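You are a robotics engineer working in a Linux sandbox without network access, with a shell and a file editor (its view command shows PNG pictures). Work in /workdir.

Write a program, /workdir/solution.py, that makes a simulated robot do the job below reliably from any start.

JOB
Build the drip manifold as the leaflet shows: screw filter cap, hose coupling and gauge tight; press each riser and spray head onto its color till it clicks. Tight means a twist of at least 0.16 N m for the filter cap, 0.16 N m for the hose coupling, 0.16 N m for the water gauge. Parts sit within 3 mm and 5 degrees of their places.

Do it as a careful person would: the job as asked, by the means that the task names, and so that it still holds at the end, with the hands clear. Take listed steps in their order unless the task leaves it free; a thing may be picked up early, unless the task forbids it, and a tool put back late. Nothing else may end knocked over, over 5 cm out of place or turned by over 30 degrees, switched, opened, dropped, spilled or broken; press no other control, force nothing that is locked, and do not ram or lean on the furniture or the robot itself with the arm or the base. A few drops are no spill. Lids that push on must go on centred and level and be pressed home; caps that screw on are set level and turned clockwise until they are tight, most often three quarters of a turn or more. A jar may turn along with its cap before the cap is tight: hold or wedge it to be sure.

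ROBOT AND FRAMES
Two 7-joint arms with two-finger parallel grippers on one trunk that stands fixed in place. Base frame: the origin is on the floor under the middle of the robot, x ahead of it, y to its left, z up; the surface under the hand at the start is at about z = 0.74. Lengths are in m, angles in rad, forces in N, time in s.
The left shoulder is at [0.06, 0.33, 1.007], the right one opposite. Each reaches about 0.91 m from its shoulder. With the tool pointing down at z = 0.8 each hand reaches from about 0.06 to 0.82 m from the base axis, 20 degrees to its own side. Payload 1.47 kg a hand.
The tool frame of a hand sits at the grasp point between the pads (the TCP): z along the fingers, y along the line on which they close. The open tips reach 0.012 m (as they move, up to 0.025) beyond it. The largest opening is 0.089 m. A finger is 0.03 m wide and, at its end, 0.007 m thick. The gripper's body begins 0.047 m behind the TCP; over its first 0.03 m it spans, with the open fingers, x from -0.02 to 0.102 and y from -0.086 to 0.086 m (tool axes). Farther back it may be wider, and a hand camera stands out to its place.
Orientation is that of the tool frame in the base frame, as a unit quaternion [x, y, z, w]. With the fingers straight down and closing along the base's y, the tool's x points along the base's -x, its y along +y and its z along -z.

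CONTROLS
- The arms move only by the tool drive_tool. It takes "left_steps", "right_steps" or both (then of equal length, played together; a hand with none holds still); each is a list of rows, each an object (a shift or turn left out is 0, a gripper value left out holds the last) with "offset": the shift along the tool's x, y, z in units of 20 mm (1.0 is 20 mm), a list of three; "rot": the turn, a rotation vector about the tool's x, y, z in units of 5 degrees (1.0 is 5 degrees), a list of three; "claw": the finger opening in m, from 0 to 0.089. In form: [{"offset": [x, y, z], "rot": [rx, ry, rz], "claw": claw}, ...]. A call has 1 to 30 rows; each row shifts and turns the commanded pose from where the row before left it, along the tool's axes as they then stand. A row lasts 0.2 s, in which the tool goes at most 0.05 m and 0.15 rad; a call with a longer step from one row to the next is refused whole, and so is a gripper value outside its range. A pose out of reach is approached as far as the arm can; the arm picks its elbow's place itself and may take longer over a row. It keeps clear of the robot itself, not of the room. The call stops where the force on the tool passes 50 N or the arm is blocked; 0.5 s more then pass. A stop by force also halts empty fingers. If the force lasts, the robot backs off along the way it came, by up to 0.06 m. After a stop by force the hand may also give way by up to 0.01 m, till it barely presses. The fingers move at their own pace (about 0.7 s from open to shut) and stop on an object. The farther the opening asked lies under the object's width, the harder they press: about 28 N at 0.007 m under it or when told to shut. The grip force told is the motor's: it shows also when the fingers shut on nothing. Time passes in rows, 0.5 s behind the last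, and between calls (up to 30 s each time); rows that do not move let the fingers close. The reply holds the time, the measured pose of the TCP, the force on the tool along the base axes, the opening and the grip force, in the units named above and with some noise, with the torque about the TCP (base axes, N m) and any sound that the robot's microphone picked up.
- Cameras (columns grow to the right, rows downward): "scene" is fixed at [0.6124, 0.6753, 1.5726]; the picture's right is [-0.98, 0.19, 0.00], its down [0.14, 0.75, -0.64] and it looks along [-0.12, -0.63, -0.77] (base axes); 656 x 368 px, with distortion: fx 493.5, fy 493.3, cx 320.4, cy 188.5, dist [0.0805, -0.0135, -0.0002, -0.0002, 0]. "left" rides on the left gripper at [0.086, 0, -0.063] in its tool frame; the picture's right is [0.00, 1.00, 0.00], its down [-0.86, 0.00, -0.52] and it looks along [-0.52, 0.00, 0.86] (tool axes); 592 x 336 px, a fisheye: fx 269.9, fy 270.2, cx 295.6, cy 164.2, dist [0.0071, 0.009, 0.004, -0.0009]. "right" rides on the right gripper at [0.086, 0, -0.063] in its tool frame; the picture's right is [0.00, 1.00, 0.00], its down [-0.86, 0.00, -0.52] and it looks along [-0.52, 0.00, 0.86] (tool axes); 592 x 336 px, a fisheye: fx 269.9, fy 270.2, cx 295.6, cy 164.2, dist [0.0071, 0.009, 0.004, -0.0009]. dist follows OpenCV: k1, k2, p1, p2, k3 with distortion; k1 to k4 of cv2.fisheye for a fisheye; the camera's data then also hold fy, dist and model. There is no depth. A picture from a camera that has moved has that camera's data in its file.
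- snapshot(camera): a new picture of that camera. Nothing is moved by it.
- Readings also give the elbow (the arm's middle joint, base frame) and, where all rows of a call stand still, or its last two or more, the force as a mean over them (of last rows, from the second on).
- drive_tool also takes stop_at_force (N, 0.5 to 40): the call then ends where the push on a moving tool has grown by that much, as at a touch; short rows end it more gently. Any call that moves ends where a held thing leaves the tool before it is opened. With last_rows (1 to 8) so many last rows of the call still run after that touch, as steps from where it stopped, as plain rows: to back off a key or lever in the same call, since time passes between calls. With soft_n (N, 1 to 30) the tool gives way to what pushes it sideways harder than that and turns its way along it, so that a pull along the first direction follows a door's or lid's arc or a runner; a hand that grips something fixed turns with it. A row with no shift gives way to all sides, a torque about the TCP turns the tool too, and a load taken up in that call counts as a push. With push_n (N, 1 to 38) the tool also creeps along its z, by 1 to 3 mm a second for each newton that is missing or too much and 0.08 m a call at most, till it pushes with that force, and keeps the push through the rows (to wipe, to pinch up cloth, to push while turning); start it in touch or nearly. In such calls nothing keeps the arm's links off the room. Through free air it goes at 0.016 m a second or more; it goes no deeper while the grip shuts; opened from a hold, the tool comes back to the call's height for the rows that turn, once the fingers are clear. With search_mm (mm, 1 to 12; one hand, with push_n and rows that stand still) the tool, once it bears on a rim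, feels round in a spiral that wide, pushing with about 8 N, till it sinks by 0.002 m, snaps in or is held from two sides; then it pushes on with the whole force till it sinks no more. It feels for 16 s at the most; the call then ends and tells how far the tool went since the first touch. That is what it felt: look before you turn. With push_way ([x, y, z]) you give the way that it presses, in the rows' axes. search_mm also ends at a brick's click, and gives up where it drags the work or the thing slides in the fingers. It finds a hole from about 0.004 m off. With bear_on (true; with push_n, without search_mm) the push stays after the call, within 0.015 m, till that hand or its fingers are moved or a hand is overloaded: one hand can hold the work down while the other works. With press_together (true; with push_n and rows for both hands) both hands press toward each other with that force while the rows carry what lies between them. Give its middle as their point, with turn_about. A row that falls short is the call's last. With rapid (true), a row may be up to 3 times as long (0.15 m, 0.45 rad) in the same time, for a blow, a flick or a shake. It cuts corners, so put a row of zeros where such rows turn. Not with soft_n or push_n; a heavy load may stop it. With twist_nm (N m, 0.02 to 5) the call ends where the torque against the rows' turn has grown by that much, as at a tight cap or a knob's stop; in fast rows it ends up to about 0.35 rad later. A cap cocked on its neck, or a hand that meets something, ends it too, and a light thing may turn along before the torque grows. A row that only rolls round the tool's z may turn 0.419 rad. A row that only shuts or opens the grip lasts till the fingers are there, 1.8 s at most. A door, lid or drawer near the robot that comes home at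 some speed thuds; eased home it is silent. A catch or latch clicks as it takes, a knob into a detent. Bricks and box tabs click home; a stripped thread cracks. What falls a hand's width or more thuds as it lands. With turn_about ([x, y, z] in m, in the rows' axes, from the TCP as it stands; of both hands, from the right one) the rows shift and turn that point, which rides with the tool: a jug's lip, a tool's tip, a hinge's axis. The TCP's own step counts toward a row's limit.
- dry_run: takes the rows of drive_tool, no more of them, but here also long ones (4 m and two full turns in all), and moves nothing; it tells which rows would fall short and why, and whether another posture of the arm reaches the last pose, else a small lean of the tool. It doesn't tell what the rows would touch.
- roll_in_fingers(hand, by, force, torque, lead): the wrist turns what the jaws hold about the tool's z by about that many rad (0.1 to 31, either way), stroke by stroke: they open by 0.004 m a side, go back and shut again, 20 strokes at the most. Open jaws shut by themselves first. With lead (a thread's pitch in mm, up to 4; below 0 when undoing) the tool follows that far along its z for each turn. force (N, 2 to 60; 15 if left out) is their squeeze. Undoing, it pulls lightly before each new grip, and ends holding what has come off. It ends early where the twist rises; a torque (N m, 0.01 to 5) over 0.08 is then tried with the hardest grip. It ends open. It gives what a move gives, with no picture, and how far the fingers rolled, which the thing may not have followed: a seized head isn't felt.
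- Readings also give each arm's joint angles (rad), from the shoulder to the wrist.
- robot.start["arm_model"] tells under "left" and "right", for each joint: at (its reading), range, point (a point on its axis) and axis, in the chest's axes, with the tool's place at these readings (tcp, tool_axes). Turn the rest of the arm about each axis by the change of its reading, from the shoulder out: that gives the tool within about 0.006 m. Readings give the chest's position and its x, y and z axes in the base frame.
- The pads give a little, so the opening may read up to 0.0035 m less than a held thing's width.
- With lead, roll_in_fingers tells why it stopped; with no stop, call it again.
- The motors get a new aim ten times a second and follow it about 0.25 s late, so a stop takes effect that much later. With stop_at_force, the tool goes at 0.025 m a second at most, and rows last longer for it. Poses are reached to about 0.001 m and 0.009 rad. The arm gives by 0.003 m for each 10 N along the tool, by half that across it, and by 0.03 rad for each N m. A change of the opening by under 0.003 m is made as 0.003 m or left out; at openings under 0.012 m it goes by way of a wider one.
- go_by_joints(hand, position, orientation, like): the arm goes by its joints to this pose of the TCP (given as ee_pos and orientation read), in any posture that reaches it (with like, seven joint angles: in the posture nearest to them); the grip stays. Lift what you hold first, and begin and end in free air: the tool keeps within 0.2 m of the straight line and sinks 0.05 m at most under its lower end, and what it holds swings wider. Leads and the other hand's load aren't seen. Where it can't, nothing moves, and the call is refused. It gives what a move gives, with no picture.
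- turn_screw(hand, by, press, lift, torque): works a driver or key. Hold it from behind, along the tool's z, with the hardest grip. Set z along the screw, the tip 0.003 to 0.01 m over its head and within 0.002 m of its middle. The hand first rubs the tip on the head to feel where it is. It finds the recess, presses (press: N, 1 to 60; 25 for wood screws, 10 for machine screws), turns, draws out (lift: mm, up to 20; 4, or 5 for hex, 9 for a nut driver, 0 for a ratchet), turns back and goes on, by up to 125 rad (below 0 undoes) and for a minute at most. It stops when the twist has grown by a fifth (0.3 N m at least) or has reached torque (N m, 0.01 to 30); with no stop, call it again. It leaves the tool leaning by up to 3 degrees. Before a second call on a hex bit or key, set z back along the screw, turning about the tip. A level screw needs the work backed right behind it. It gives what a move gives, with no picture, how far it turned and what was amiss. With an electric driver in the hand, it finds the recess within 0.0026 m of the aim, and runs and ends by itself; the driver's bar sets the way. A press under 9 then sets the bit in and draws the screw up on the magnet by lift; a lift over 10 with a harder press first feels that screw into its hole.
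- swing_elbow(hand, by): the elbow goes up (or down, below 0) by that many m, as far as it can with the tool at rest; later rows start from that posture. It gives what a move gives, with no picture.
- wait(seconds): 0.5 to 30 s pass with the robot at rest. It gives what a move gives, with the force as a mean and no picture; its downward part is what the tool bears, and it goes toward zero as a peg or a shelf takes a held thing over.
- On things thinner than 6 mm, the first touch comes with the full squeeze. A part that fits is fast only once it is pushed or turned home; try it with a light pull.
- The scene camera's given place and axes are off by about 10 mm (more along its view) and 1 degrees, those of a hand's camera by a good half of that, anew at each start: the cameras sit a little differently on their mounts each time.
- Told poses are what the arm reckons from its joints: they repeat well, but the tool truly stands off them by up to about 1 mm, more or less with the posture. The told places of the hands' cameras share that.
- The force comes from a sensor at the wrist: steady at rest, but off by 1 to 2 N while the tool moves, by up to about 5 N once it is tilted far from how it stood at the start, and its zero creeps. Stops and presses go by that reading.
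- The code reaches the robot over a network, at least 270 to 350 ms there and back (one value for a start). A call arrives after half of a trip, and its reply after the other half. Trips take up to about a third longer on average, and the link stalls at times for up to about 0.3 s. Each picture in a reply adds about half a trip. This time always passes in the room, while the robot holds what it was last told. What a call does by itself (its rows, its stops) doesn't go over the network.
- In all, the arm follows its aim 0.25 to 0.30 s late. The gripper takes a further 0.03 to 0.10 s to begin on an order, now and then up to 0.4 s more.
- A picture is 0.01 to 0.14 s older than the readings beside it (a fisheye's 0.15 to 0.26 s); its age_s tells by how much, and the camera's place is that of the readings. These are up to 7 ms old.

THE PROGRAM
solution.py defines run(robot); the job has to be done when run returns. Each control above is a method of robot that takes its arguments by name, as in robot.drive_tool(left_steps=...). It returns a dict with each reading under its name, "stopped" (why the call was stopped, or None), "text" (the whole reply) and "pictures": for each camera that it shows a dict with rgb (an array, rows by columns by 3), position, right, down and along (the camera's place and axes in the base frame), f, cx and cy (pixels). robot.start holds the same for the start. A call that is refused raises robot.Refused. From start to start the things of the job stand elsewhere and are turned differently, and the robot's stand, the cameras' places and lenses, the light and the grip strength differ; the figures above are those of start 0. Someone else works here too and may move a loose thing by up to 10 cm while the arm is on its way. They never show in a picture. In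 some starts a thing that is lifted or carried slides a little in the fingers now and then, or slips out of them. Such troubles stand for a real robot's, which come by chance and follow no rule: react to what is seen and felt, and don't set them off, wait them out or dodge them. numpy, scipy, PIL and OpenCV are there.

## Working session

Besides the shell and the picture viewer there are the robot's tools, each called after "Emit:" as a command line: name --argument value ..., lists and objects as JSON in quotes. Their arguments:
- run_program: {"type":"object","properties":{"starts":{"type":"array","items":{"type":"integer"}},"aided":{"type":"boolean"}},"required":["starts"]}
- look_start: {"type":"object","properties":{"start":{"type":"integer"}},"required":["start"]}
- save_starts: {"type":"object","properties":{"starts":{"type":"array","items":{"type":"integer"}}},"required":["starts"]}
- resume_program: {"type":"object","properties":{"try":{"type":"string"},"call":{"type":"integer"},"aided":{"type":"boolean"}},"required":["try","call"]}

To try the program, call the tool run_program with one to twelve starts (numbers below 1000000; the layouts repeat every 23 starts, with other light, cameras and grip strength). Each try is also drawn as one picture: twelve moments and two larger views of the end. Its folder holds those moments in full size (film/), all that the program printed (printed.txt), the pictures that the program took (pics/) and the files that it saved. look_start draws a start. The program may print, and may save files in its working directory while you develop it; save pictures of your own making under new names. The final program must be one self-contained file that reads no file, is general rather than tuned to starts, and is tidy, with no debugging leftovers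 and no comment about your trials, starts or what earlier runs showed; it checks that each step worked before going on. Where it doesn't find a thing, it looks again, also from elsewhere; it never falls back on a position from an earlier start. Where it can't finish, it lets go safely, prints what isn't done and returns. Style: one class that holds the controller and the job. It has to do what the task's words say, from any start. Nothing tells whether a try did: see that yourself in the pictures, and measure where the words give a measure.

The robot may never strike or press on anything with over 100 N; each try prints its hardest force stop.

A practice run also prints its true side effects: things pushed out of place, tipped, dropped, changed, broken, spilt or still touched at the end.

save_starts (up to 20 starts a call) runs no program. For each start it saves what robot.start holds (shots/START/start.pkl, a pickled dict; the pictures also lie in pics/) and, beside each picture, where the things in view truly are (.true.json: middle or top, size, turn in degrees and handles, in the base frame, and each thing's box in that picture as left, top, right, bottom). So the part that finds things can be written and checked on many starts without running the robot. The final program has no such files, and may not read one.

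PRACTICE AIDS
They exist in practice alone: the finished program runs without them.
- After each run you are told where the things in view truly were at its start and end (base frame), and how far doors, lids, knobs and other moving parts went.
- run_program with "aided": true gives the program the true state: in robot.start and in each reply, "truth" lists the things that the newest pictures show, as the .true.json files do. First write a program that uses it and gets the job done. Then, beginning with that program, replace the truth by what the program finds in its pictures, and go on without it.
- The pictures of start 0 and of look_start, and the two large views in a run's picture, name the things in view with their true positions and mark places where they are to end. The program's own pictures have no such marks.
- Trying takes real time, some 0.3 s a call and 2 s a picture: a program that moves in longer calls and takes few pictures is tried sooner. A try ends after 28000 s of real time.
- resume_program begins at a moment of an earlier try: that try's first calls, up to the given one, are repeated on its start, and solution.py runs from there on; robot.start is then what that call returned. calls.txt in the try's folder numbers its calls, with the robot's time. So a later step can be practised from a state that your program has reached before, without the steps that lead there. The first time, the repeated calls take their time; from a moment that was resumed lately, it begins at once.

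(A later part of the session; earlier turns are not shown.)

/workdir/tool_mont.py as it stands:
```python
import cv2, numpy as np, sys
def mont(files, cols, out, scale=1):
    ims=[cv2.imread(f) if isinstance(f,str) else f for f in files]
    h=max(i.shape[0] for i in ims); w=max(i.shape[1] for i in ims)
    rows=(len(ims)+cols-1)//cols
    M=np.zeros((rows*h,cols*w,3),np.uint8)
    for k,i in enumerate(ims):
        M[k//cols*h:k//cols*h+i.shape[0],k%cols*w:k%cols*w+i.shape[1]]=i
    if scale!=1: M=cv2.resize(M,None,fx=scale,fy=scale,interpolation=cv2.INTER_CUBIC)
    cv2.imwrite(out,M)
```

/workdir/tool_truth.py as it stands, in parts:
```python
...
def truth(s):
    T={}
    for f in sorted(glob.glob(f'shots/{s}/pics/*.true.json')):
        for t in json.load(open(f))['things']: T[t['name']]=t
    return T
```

```bash
cd /workdir; python3 -c "
from tool_mont import *
mont(['shots/%d/pics/000_%s.png'%(i,h) for i in (3,7,10,16) for h in ('right','left','scene')],3,'v/b.png')
import json,glob
names=set()
for f in glob.glob('shots/*/pics/*.true.json'):
    for t in json.load(open(f))['things']:
        names.add((t['name'],tuple(t['size']),tuple(t.keys())))
for n in sorted(names): print(n)
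"
```

```text
('blue riser', (0.018, 0.018, 0.111), ('name', 'centre', 'size', 'yaw', 'tilt', 'foot_top_z'))
('blue riser', (0.018, 0.018, 0.111), ('name', 'centre', 'size', 'yaw', 'tilt', 'foot_top_z', 'box'))
('blue spray head', (0.017, 0.017, 0.021), ('name', 'centre', 'size', 'yaw', 'tilt', 'foot_top_z'))
('blue spray head', (0.017, 0.017, 0.021), ('name', 'centre', 'size', 'yaw', 'tilt', 'foot_top_z', 'box'))
('drip manifold', (0.36, 0.09, 0.08), ('name', 'centre', 'size', 'yaw', 'tilt', 'foot_top_z', 'box'))
('filter cap', (0.044, 0.044, 0.028), ('name', 'centre', 'size', 'yaw', 'tilt', 'foot_top_z', 'box'))
('filter screen', (0.026, 0.026, 0.046), ('name', 'centre', 'size', 'yaw', 'tilt', 'foot_top_z'))
('filter screen', (0.026, 0.026, 0.046), ('name', 'centre', 'size', 'yaw', 'tilt', 'foot_top_z', 'box'))
('gauge block', (0.05, 0.05, 0.017), ('name', 'centre', 'size', 'yaw', 'tilt', 'foot_top_z', 'box'))
('green riser', (0.018, 0.018, 0.096), ('name', 'centre', 'size', 'yaw', 'tilt', 'foot_top_z', 'box'))
('green spray head', (0.017, 0.017, 0.021), ('name', 'centre', 'size', 'yaw', 'tilt', 'foot_top_z'))
('green spray head', (0.017, 0.017, 0.021), ('name', 'centre', 'size', 'yaw', 'tilt', 'foot_top_z', 'box'))
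('hose coupling', (0.03, 0.03, 0.04), ('name', 'centre', 'size', 'yaw', 'tilt', 'foot_top_z'))
('hose coupling', (0.03, 0.03, 0.04), ('name', 'centre', 'size', 'yaw', 'tilt', 'foot_top_z', 'box'))
('manifold leaflet', (0.42, 0.193, 0.265), ('name', 'centre', 'size', 'yaw', 'tilt', 'foot_top_z', 'box'))
('red riser', (0.018, 0.018, 0.066), ('name', 'centre', 'size', 'yaw', 'tilt', 'foot_top_z'))
('red riser', (0.018, 0.018, 0.066), ('name', 'centre', 'size', 'yaw', 'tilt', 'foot_top_z', 'box'))
('red spray head', (0.017, 0.017, 0.021), ('name', 'centre', 'size', 'yaw', 'tilt', 'foot_top_z'))
('red spray head', (0.017, 0.017, 0.021), ('name', 'centre', 'size', 'yaw', 'tilt', 'foot_top_z', 'box'))
('riser block', (0.048, 0.21, 0.019), ('name', 'centre', 'size', 'yaw', 'tilt', 'foot_top_z', 'box'))
('thumb nut', (0.03, 0.03, 0.015), ('name', 'centre', 'size', 'yaw', 'tilt', 'foot_top_z'))
('thumb nut', (0.03, 0.03, 0.015), ('name', 'centre', 'size', 'yaw', 'tilt', 'foot_top_z', 'box'))
('water gauge', (0.042, 0.042, 0.038), ('name', 'centre', 'size', 'yaw', 'tilt', 'foot_top_z'))
('water gauge', (0.042, 0.042, 0.038), ('name', 'centre', 'size', 'yaw', 'tilt', 'foot_top_z', 'box'))
('yellow riser', (0.018, 0.018, 0.081), ('name', 'centre', 'size', 'yaw', 'tilt', 'foot_top_z'))
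('yellow riser', (0.018, 0.018, 0.081), ('name', 'centre', 'size', 'yaw', 'tilt', 'foot_top_z', 'box'))
('yellow spray head', (0.017, 0.017, 0.021), ('name', 'centre', 'size', 'yaw', 'tilt', 'foot_top_z'))
('yellow spray head', (0.017, 0.017, 0.021), ('name', 'centre', 'size', 'yaw', 'tilt', 'foot_top_z', 'box'))
```

View /workdir/v/b.png

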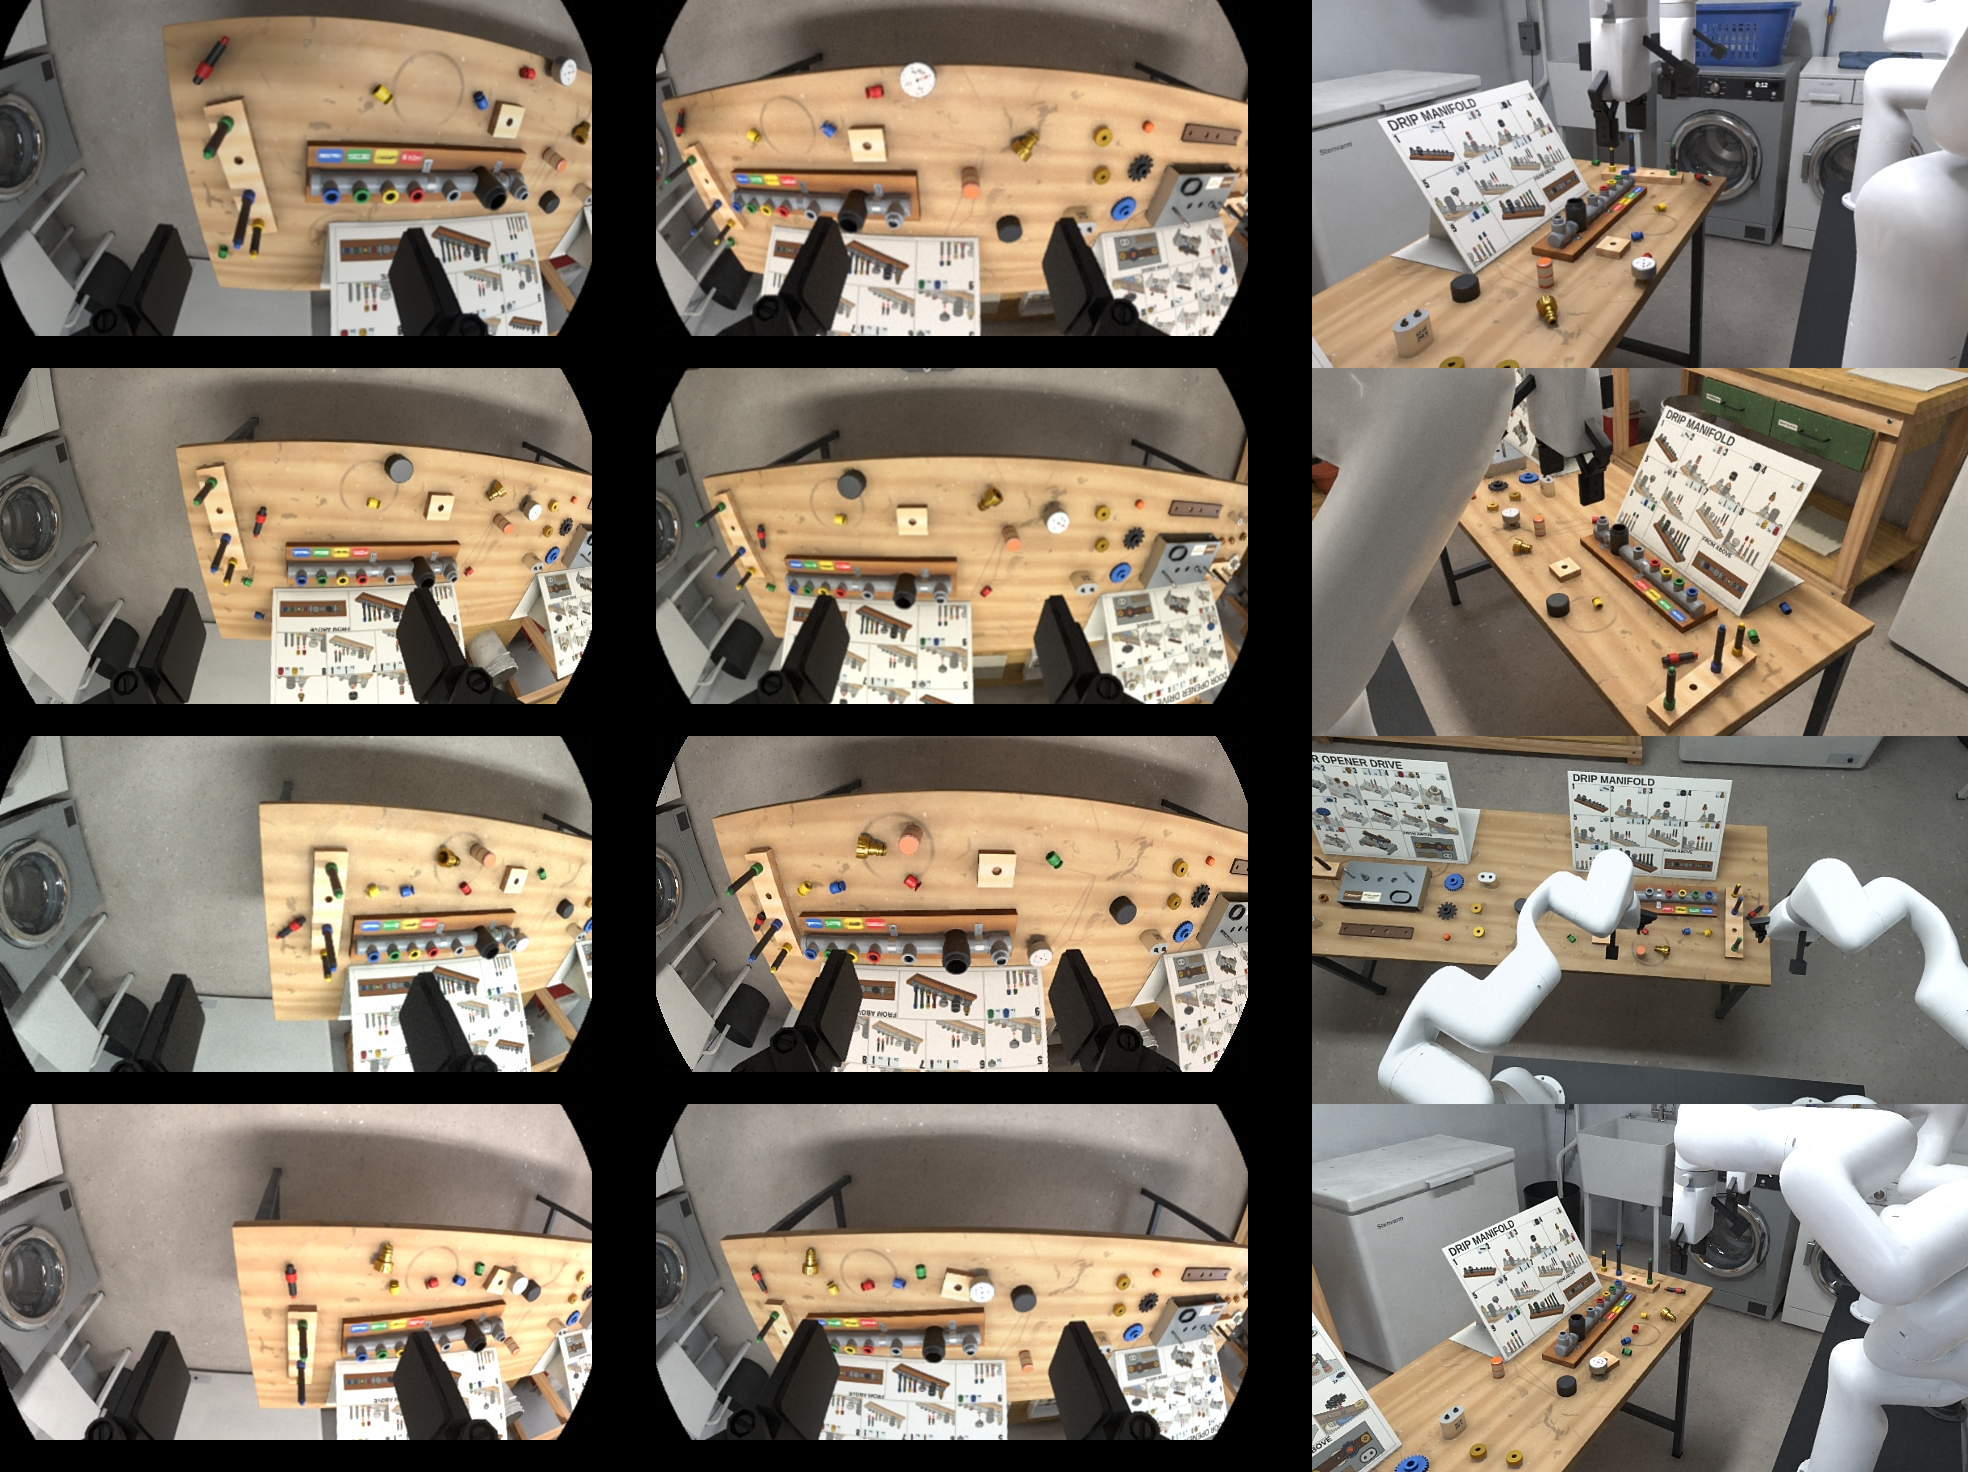

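View /workdir/runs/003_start7/pics/000_scene.png

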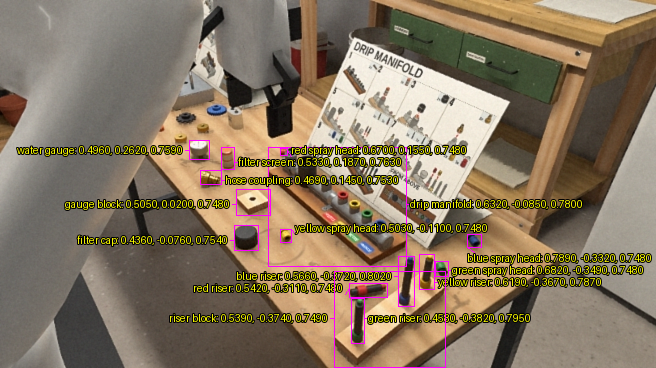

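```bash
cd /workdir; mkdir -p dev; cat > dev/base0.py <<'E'
import numpy as np, cv2, pickle, json
from scipy.spatial.transform import Rotation as Rot

def unit(v):
    v=np.asarray(v,float); return v/np.linalg.norm(v)
def frame(z,x):
    z=unit(z); x=unit(np.asarray(x,float)-z*np.dot(x,z)); return np.column_stack([x,np.cross(z,x),z])
def rotv(v): return Rot.from_rotvec(v).as_matrix()
def logr(R): return Rot.from_matrix(R).as_rotvec()
CAM=np.array([0.086,0,-0.063]); ALONG=unit([-0.516,0,0.857])
class B:
    def __init__(s,robot):
        s.r=robot; s.last=robot.start; s.n=0; s.log=[]
        s.truth={t['name']:t for t in robot.start.get('truth',[])}
    def note(s,r):
        s.last=r
        for t in r.get('truth',[]) or []: s.truth[t['name']]=t
        return r
    def pose(s,h):
        return np.array(s.last[h+'_ee_pos']),Rot.from_quat(s.last[h+'_orientation']).as_matrix()
    def rows(s,p0,R0,p1,R1,step=0.04,ang=0.13,claw=None):
        w=logr(R0.T@R1); n=max(1,int(np.ceil(max(np.linalg.norm(p1-p0)/step,np.linalg.norm(w)/ang))))
        out=[]
        for k in range(n):
            Rk=R0@rotv(w*k/n)
            row={'offset':(Rk.T@(p1-p0)/n/0.02).tolist(),'rot':(w/n/np.radians(5)).tolist()}
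            if claw is not None: row['claw']=claw
            out.append(row)
        return out
    def move(s,h,p,R=None,step=0.04,ang=0.13,claw=None,**kw):
        p0,R0=s.pose(h); R=R0 if R is None else R; p=np.array(p,float)
        rows=s.rows(p0,R0,p,R,step,ang,claw)
        for i in range(0,len(rows),30):
            r=s.note(s.r.drive_tool(**{h+'_steps':rows[i:i+30]},**kw))
            if r['stopped']: print('STOP',r['stopped']); break
        p1,R1=s.pose(h)
        print('move',h,np.round(p,4),'err mm',np.round((p1-p)*1000,1),np.round(np.degrees(logr(R1@R.T)),2),'t',r['time'],'F',r[h+'_wrist_force'],'w',r[h+'_width'],list(r['pictures']))
        return r
    def snap(s,h,tag=''):
        r=s.r.snapshot(camera=h)
        for t in r.get('truth',[]) or []: s.truth[t['name']]=t
        pic=r['pictures'][h]
        d={'pic':pic,'tag':tag,'hand':h,'reply':{k:v for k,v in r.items() if k!='pictures'},'last':{k:v for k,v in s.last.items() if k!='pictures'}}
        pickle.dump(d,open('snap_%03d_%s.pkl'%(s.n,tag),'wb')); s.n+=1
        return r
    def look(s,h,target,dist,along,xdir):
        along=unit(along)
        side=unit(np.cross(along,xdir))
        C=np.column_stack([np.cross(side,along),side,along])
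        Ct=np.column_stack([np.cross([0,1,0],ALONG),[0,1,0],ALONG])
        R=C@Ct.T
        return np.array(target)-along*dist-R@CAM,R
E
cat dev/base0.py > solution.py; cat >> solution.py <<'E'
def run(robot):
    b=B(robot)
    print(robot.start.keys()); print([k for k in dir(robot) if not k.startswith('_')])
    m=b.truth['drip manifold']; a=np.radians(m['yaw']); M=rotv([0,0,a]); o=np.array([*m['centre'][:2],0.74])
    W=lambda x,y,z: o+M@np.array([x,y,z])/1000
    D=lambda x,y,z: M@np.array([x,y,z],float)
    p,R=b.pose('left'); r=b.move('left',p+[-0.05,0.25,0.05]); print(r['text'])
    r=b.snap('right','a'); print(r['text']); print({k:v for k,v in r['pictures']['right'].items() if k!='rgb'})
    n=D(0,0.892,-0.451)
    up=np.array([0,0.451,0.892])
    for u,xs in ((225,(150,50,-50,-130)),(140,(-130,-50,50,150)),(70,(150,50,-50,-130))):
        for x in xs:
            c=np.array([x+28,93,0])+up*u
            al=n if u>100 else D(0,0.75,-0.66)
            p,R=b.look('right',W(*c),0.145 if u>100 else 0.17,al,D(0,0,1)) 
            print(p,R[:,2])
            b.move('right',p,R)
            b.snap('right','leaf')
E

```

```text
(no output)
```

```bash
cd /workdir; python3 -c "
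exec(open('dev/base0.py').read())
b=B.__new__(B)
for al in ([0.892,0,-0.451],[0.75,0,-0.66]):
  for xd in ([0,0,1],[0,0,-1]):
    p,R=b.look('right',[0,0,0],0.145,al,xd); print(al,xd,p.round(3),R.round(2).T.tolist())
"
```

```text
[0.892, 0, -0.451] [0, 0, 1] [-0.06   0.    -0.016] [[-0.07, 0.0, 1.0], [0.0, -1.0, 0.0], [1.0, 0.0, 0.07]]
[0.892, 0, -0.451] [0, 0, -1] [-0.023  0.     0.058] [[-0.85, 0.0, -0.53], [0.0, 1.0, 0.0], [0.53, 0.0, -0.85]]
[0.75, 0, -0.66] [0, 0, 1] [-0.062  0.    -0.   ] [[0.18, 0.0, 0.98], [0.0, -1.0, 0.0], [0.98, 0.0, -0.18]]
[0.75, 0, -0.66] [0, 0, -1] [-0.008  0.     0.062] [[-0.95, 0.0, -0.3], [0.0, 1.0, 0.0], [0.3, 0.0, -0.95]]
```

```bash
cd /workdir; sed -i 's/al,D(0,0,1))/al,D(0,0,-1))/' solution.py; tail -8 solution.py
```

```text
    for u,xs in ((225,(150,50,-50,-130)),(140,(-130,-50,50,150)),(70,(150,50,-50,-130))):
        for x in xs:
            c=np.array([x+28,93,0])+up*u
            al=n if u>100 else D(0,0.75,-0.66)
            p,R=b.look('right',W(*c),0.145 if u>100 else 0.17,al,D(0,0,-1)) 
            print(p,R[:,2])
            b.move('right',p,R)
            b.snap('right','leaf')
```

Emit:
run_program --starts '[13]' --aided true

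```text
start 13: the program ran to its end; ended at 35 s after 26 calls; force stops 0; side effects: none; picture: runs/004_start13/film.png
truly, at the start (base frame, m): drip manifold middle [0.605, 0.001, 0.78], turned -90.0 degrees; filter screen middle [0.764, 0.319, 0.763], turned -133.0 degrees; filter cap middle [0.46, 0.218, 0.754], turned 80.0 degrees; hose coupling middle [0.612, 0.294, 0.753], turned 72.0 degrees; water gauge middle [0.637, 0.386, 0.759], turned 133.0 degrees; red riser middle [0.517, -0.145, 0.748], turned 145.0 degrees; red spray head middle [0.439, 0.036, 0.748], turned -99.0 degrees; yellow riser middle [0.623, -0.26, 0.787], turned -85.0 degrees; yellow spray head middle [0.47, -0.189, 0.748], turned 15.0 degrees; green riser middle [0.462, -0.275, 0.795], turned -85.0 degrees; green spray head middle [0.482, 0.01, 0.748], turned 5.0 degrees; blue riser middle [0.569, -0.265, 0.802], turned -85.0 degrees; blue spray head middle [0.806, -0.278, 0.748], turned -143.0 degrees; gauge block middle [0.505, 0.12, 0.748], turned -90.0 degrees; riser block middle [0.542, -0.268, 0.749], turned -85.0 degrees; manifold leaflet middle [0.794, -0.027, 0.873], turned -90.0 degrees
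truly, at the end (base frame, m): drip manifold middle [0.605, 0.001, 0.78], turned -90.0 degrees; filter screen middle [0.764, 0.319, 0.763], turned -133.0 degrees; filter cap middle [0.46, 0.218, 0.754], turned 80.0 degrees; hose coupling middle [0.612, 0.294, 0.753], turned 72.0 degrees; water gauge middle [0.637, 0.386, 0.759], turned 133.0 degrees; red riser middle [0.517, -0.145, 0.748], turned 145.0 degrees; red spray head middle [0.439, 0.036, 0.748], turned -99.0 degrees; yellow riser middle [0.623, -0.26, 0.787], turned -85.0 degrees; yellow spray head middle [0.47, -0.189, 0.748], turned 15.0 degrees; green riser middle [0.462, -0.275, 0.795], turned -85.0 degrees; green spray head middle [0.482, 0.01, 0.748], turned 5.0 degrees; blue riser middle [0.569, -0.265, 0.802], turned -85.0 degrees; manifold leaflet middle [0.794, -0.027, 0.873], turned -90.0 degrees; gauge block middle [0.505, 0.12, 0.748], turned -90.0 degrees; thumb nut middle [0.49, 0.463, 0.747], turned -90.0 degrees; motor capacitor middle [0.645, 0.46, 0.766], turned -90.0 degrees
09]), 'model': 'fisheye', 'age_s': 0.23}
[ 0.77640861 -0.177       0.99850625] [ 5.31789335e-01  1.18080953e-16 -8.46876676e-01]
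move right [ 0.7764 -0.177   0.9985] err mm [ 0.5 -0.9  0.4] [ 0.14  0.33 -0.08] t 6.4 F [0.0, -0.2, -0.3] w 0.0888 []
[ 0.77640861 -0.077       0.99850625] [ 5.31789335e-01  1.18080953e-16 -8.46876676e-01]
move right [ 0.7764 -0.077   0.9985] err mm [-0.8 -1.  -1.5] [-0.19 -0.39 -0.17] t 9.3 F [0.0, -0.1, -0.4] w 0.0888 []
[0.77640861 0.023      0.99850625] [ 5.31789335e-01  1.18080953e-16 -8.46876676e-01]
move right [0.7764 0.023  0.9985] err mm [0.1 0.2 0.9] [-0.11  0.08 -0.03] t 11.7 F [-0.4, 0.4, -0.3] w 0.0888 []
[0.77640861 0.103      0.99850625] [ 5.31789335e-01  1.18080953e-16 -8.46876676e-01]
move right [0.7764 0.103  0.9985] err mm [ -1.6 -55.4   1. ] [ 0.08 -0.28  0.14] t 14.3 F [-0.3, -0.1, -0.2] w 0.0888 []
[0.73807361 0.103      0.92268625] [ 5.31789335e-01  1.18080953e-16 -8.46876676e-01]
move right [0.7381 0.103  0.9227] err mm [-0.5 -0.4 -1.6] [-0.14  0.19  0.08] t 17.2 F [0.2, 0.4, -0.4] w 0.0888 []
[0.73807361 0.023      0.92268625] [ 5.31789335e-01  1.18080953e-16 -8.46876676e-01]
move right [0.7381 0.023  0.9227] err mm [ 0.1  0.4 -0.3] [-0.03  0.19  0.11] t 19.2 F [-0.2, -0.2, -1.0] w 0.0888 []
[ 0.73807361 -0.077       0.92268625] [ 5.31789335e-01  1.18080953e-16 -8.46876676e-01]
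move right [ 0.7381 -0.077   0.9227] err mm [-0.6  1.5  0.9] [ 0.14 -0.03 -0.08] t 22.1 F [-0.2, 0.1, -0.1] w 0.0888 []
[ 0.73807361 -0.177       0.92268625] [ 5.31789335e-01  1.18080953e-16 -8.46876676e-01]
move right [ 0.7381 -0.177   0.9227] err mm [ 0.1 -2.  -0.5] [ 0.17 -0.03 -0.19] t 24.4 F [-0.1, -0.8, -0.8] w 0.0888 []
[ 0.70297244 -0.177       0.88069965] [ 3.02370923e-01  6.71398322e-17 -9.53190340e-01]
move right [ 0.703  -0.177   0.8807] err mm [ 0.9  1.  -0.2] [-0.04  0.22  0.23] t 26.3 F [0.2, -0.2, -0.7] w 0.0888 []
[ 0.70297244 -0.077       0.88069965] [ 3.02370923e-01  6.71398322e-17 -9.53190340e-01]
move right [ 0.703  -0.077   0.8807] err mm [ 0.  -0.8  0.3] [-0.1  -0.35 -0.13] t 29.3 F [0.2, -0.1, -0.7] w 0.0888 []
[0.70297244 0.023      0.88069965] [ 3.02370923e-01  6.71398322e-17 -9.53190340e-01]
move right [0.703  0.023  0.8807] err mm [-0.4  0.1  0.2] [-0.02 -0.01  0.11] t 31.6 F [-0.1, 0.8, -0.4] w 0.0888 []
[0.70297244 0.103      0.88069965] [ 3.02370923e-01  6.71398322e-17 -9.53190340e-01]
move right [0.703  0.103  0.8807] err mm [ 0.  -1.1 -1.5] [-0.02 -0.01  0.11] t 33.7 F [0.1, 0.4, -0.3] w 0.0888 []
```

```bash
cd /workdir; ls runs/004_start13 runs/004_start13/pics; head -c 3500 runs/004_start13/printed.txt; cat runs/004_start13/calls.txt | head -8; python3 -c "
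from tool_mont import *
import glob
fs=sorted(glob.glob('runs/004_start13/pics/*right.png'))
print(fs)
ims=[cv2.imread(f)[::-1,::-1] for f in fs[-12:]]
mont([ims[i] for i in (3,2,1,0,4,5)],2,'v/a.png',1.65)
mont([ims[i] for i in (6,7,11,10,9,8)],2,'v/b.png',1.65)
"
```

```text
runs/004_start13:
calls.txt
film
film.png
pics
printed.txt
snap_000_a.pkl
snap_001_leaf.pkl
snap_002_leaf.pkl
snap_003_leaf.pkl
snap_004_leaf.pkl
snap_005_leaf.pkl
snap_006_leaf.pkl
snap_007_leaf.pkl
snap_008_leaf.pkl
snap_009_leaf.pkl
snap_010_leaf.pkl
snap_011_leaf.pkl
snap_012_leaf.pkl
solution.py

runs/004_start13/pics:
000_left.json
000_left.png
000_right.json
000_right.png
000_scene.json
000_scene.png
002_right.json
002_right.png
005_right.json
005_right.png
007_right.json
007_right.png
010_right.json
010_right.png
012_right.json
012_right.png
015_right.json
015_right.png
017_right.json
017_right.png
019_right.json
019_right.png
022_right.json
022_right.png
024_right.json
024_right.png
027_right.json
027_right.png
029_right.json
029_right.png
031_right.json
031_right.png
dict_keys(['stopped', 'text', 'time', 'left_ee_pos', 'left_orientation', 'left_wrist_force', 'left_torque', 'left_width', 'left_grasp_force', 'left_joint angles', 'left_elbow', 'right_ee_pos', 'right_orientation', 'right_wrist_force', 'right_torque', 'right_width', 'right_grasp_force', 'right_joint angles', 'right_elbow', 'chest position', 'chest axes', 'truth', 'pictures', 'arm_model'])
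['Refused', 'start']
move left [0.3915 0.3885 1.0982] err mm [ 0.4 -1.  -0.4] [-0.23 -0.11 -0.11] t 2.2 F [-0.2, -0.4, -0.2] w 0.0888 []
time: 2.2
left_ee_pos: [0.3919, 0.3875, 1.0978]
left_orientation: [0.001, 1.0, -0.001, 0.001]
left_wrist_force: [-0.2, -0.4, -0.2]
left_torque: [0.03, -0.03, 0.01]
left_width: 0.0888
left_grasp_force: 0.0
left_joint angles: [0.661, -0.607, -0.585, 2.101, -0.319, 1.564, -2.978]
left_elbow: [-0.0261, 0.4329, 1.2729]
right_ee_pos: [0.4202, -0.1938, 1.0592]
right_orientation: [-0.001, 1.0, 0.0, 0.0]
right_wrist_force: [-0.1, 0.2, 0.1]
right_torque: [-0.04, -0.02, 0.0]
right_width: 0.0888
right_grasp_force: 0.1
right_joint angles: [1.145, -0.415, -0.641, 2.093, -0.246, 1.395, -2.552]
right_elbow: [0.056, -0.4151, 1.2919]
left joints allow a turn about the tool's z of: [1.047, -6.283]
chest position: [0.0, -0.0002, 1.0071]
chest axes: [[1.0, 0.0001, 0.0], [-0.0001, 1.0, 0.0002], [0.0, -0.0002, 1.0]]
taken
{'position': array([ 0.3343, -0.1931,  1.1221]), 'right': array([3.e-04, 1.e+00, 5.e-04]), 'down': array([ 8.553e-01, -5.000e-04,  5.182e-01]), 'along': array([ 5.182e-01,  3.000e-04, -8.553e-01]), 'f': 269.9, 'cx': 295.6, 'cy': 164.2, 'fy': 270.2, 'dist': array([ 0.0071,  0.009 ,  0.004 , -0.0009]), 'model': 'fisheye', 'age_s': 0.23}
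[ 0.77640861 -0.177       0.99850625] [ 5.31789335e-01  1.18080953e-16 -8.46876676e-01]
move right [ 0.7764 -0.177   0.9985] err mm [ 0.5 -0.9  0.4] [ 0.14  0.33 -0.08] t 6.4 F [0.0, -0.2, -0.3] w 0.0888 []
[ 0.77640861 -0.077       0.99850625] [ 5.31789335e-01  1.18080953e-16 -8.46876676e-01]
move right [ 0.7764 -0.077   0.9985] err mm [-0.8 -1.  -1.5] [-0.19 -0.39 -0.17] t 9.3 F [0.0, -0.1, -0.4] w 0.0888 []
[0.77640861 0.023      0.99850625] [ 5.31789335e-01  1.18080953e-16 -8.46876676e-01]
move right [0.7764 0.023  0.9985] err mm [0.1 0.2 0.9] [-0.11  0.08 -0.03] t 11.7 F [-0.4, 0.4, -0.3] w 0.0888 []
[0.77640861 0.103      0.99850625] [ 5.31789335e-01  1.18080953e-16 -8.46876676e-01]
move right [0.7764 0.103  0.9985] err mm [ -1.6 -55.4   1. ] [ 0.08 -0.28  0.14] t 14.3 F [-0.3, -0.1, -0.2] w 0.0888 []
[0.73807361 0.103      0.92268625] [ 5.31789335e-01  1.18080953e-16 -8.46876676e-01]
move right [0.7381 0.103  0.9227] err mm [-0.5 -0.4 -1.6] [-0.14  0.19  0.08] t 17.2 F [0.2, 0.4, -0.4] w 0.0888 []
[0.73807361 0.023      0.92268625] [ 5.31789335e-01  1.18080953e-16 -8.46876676e-01]
move right [0.7381 0.023  0.9227] err mm [ 0.1  0.4 -0.3] [-0.03  0.19  0.11] t 19.2 F [-0.2, -0.2, -1.0] w 0.0888 []
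[ 0.73807361 -0.077       0.92268625] [ 5.31789335e-01  1.18080953e-16 -8.46876676e-01]
move right [ 0.7381 -0.077   0.9227] err mm [-0.6  1.5  0.9] [ 0.14 -0.03 -0.08] t 22.1 F [-0.2, 0.1, -0.1] w 0.0888 []
[ 0.73807361 -0.177       0.92268625] [ 5.31789335e-01  1.18080953e-16 -8.46876676e-01]
move right [ 0.7381 -0.177   0.9227] err mm [ 0.1 -2.  -0.5] [ 0.17 -0.03 -0.19] t 24.4 F [-0.1, -0.8, -0.8] w 0.0888 []
[ 0.70297244 -0.177       0.88069965] [ 3.02370923e-01  6.71398322e-17 -9.53190340e-01]
move right [ 0.703  -0.177   0.8807] err mm [ 0.9  1.  -0.2] [-0.04  0.22  0.23] t 26.3 F [0.2, 1 2.2 s drive_tool
2 2.6 s snapshot
3 6.4 s drive_tool
4 6.8 s snapshot
5 9.3 s drive_tool
6 9.7 s snapshot
7 11.7 s drive_tool
8 12.2 s snapshot
['runs/004_start13/pics/000_right.png', 'runs/004_start13/pics/002_right.png', 'runs/004_start13/pics/005_right.png', 'runs/004_start13/pics/007_right.png', 'runs/004_start13/pics/010_right.png', 'runs/004_start13/pics/012_right.png', 'runs/004_start13/pics/015_right.png', 'runs/004_start13/pics/017_right.png', 'runs/004_start13/pics/019_right.png', 'runs/004_start13/pics/022_right.png', 'runs/004_start13/pics/024_right.png', 'runs/004_start13/pics/027_right.png', 'runs/004_start13/pics/029_right.png', 'runs/004_start13/pics/031_right.png']
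```

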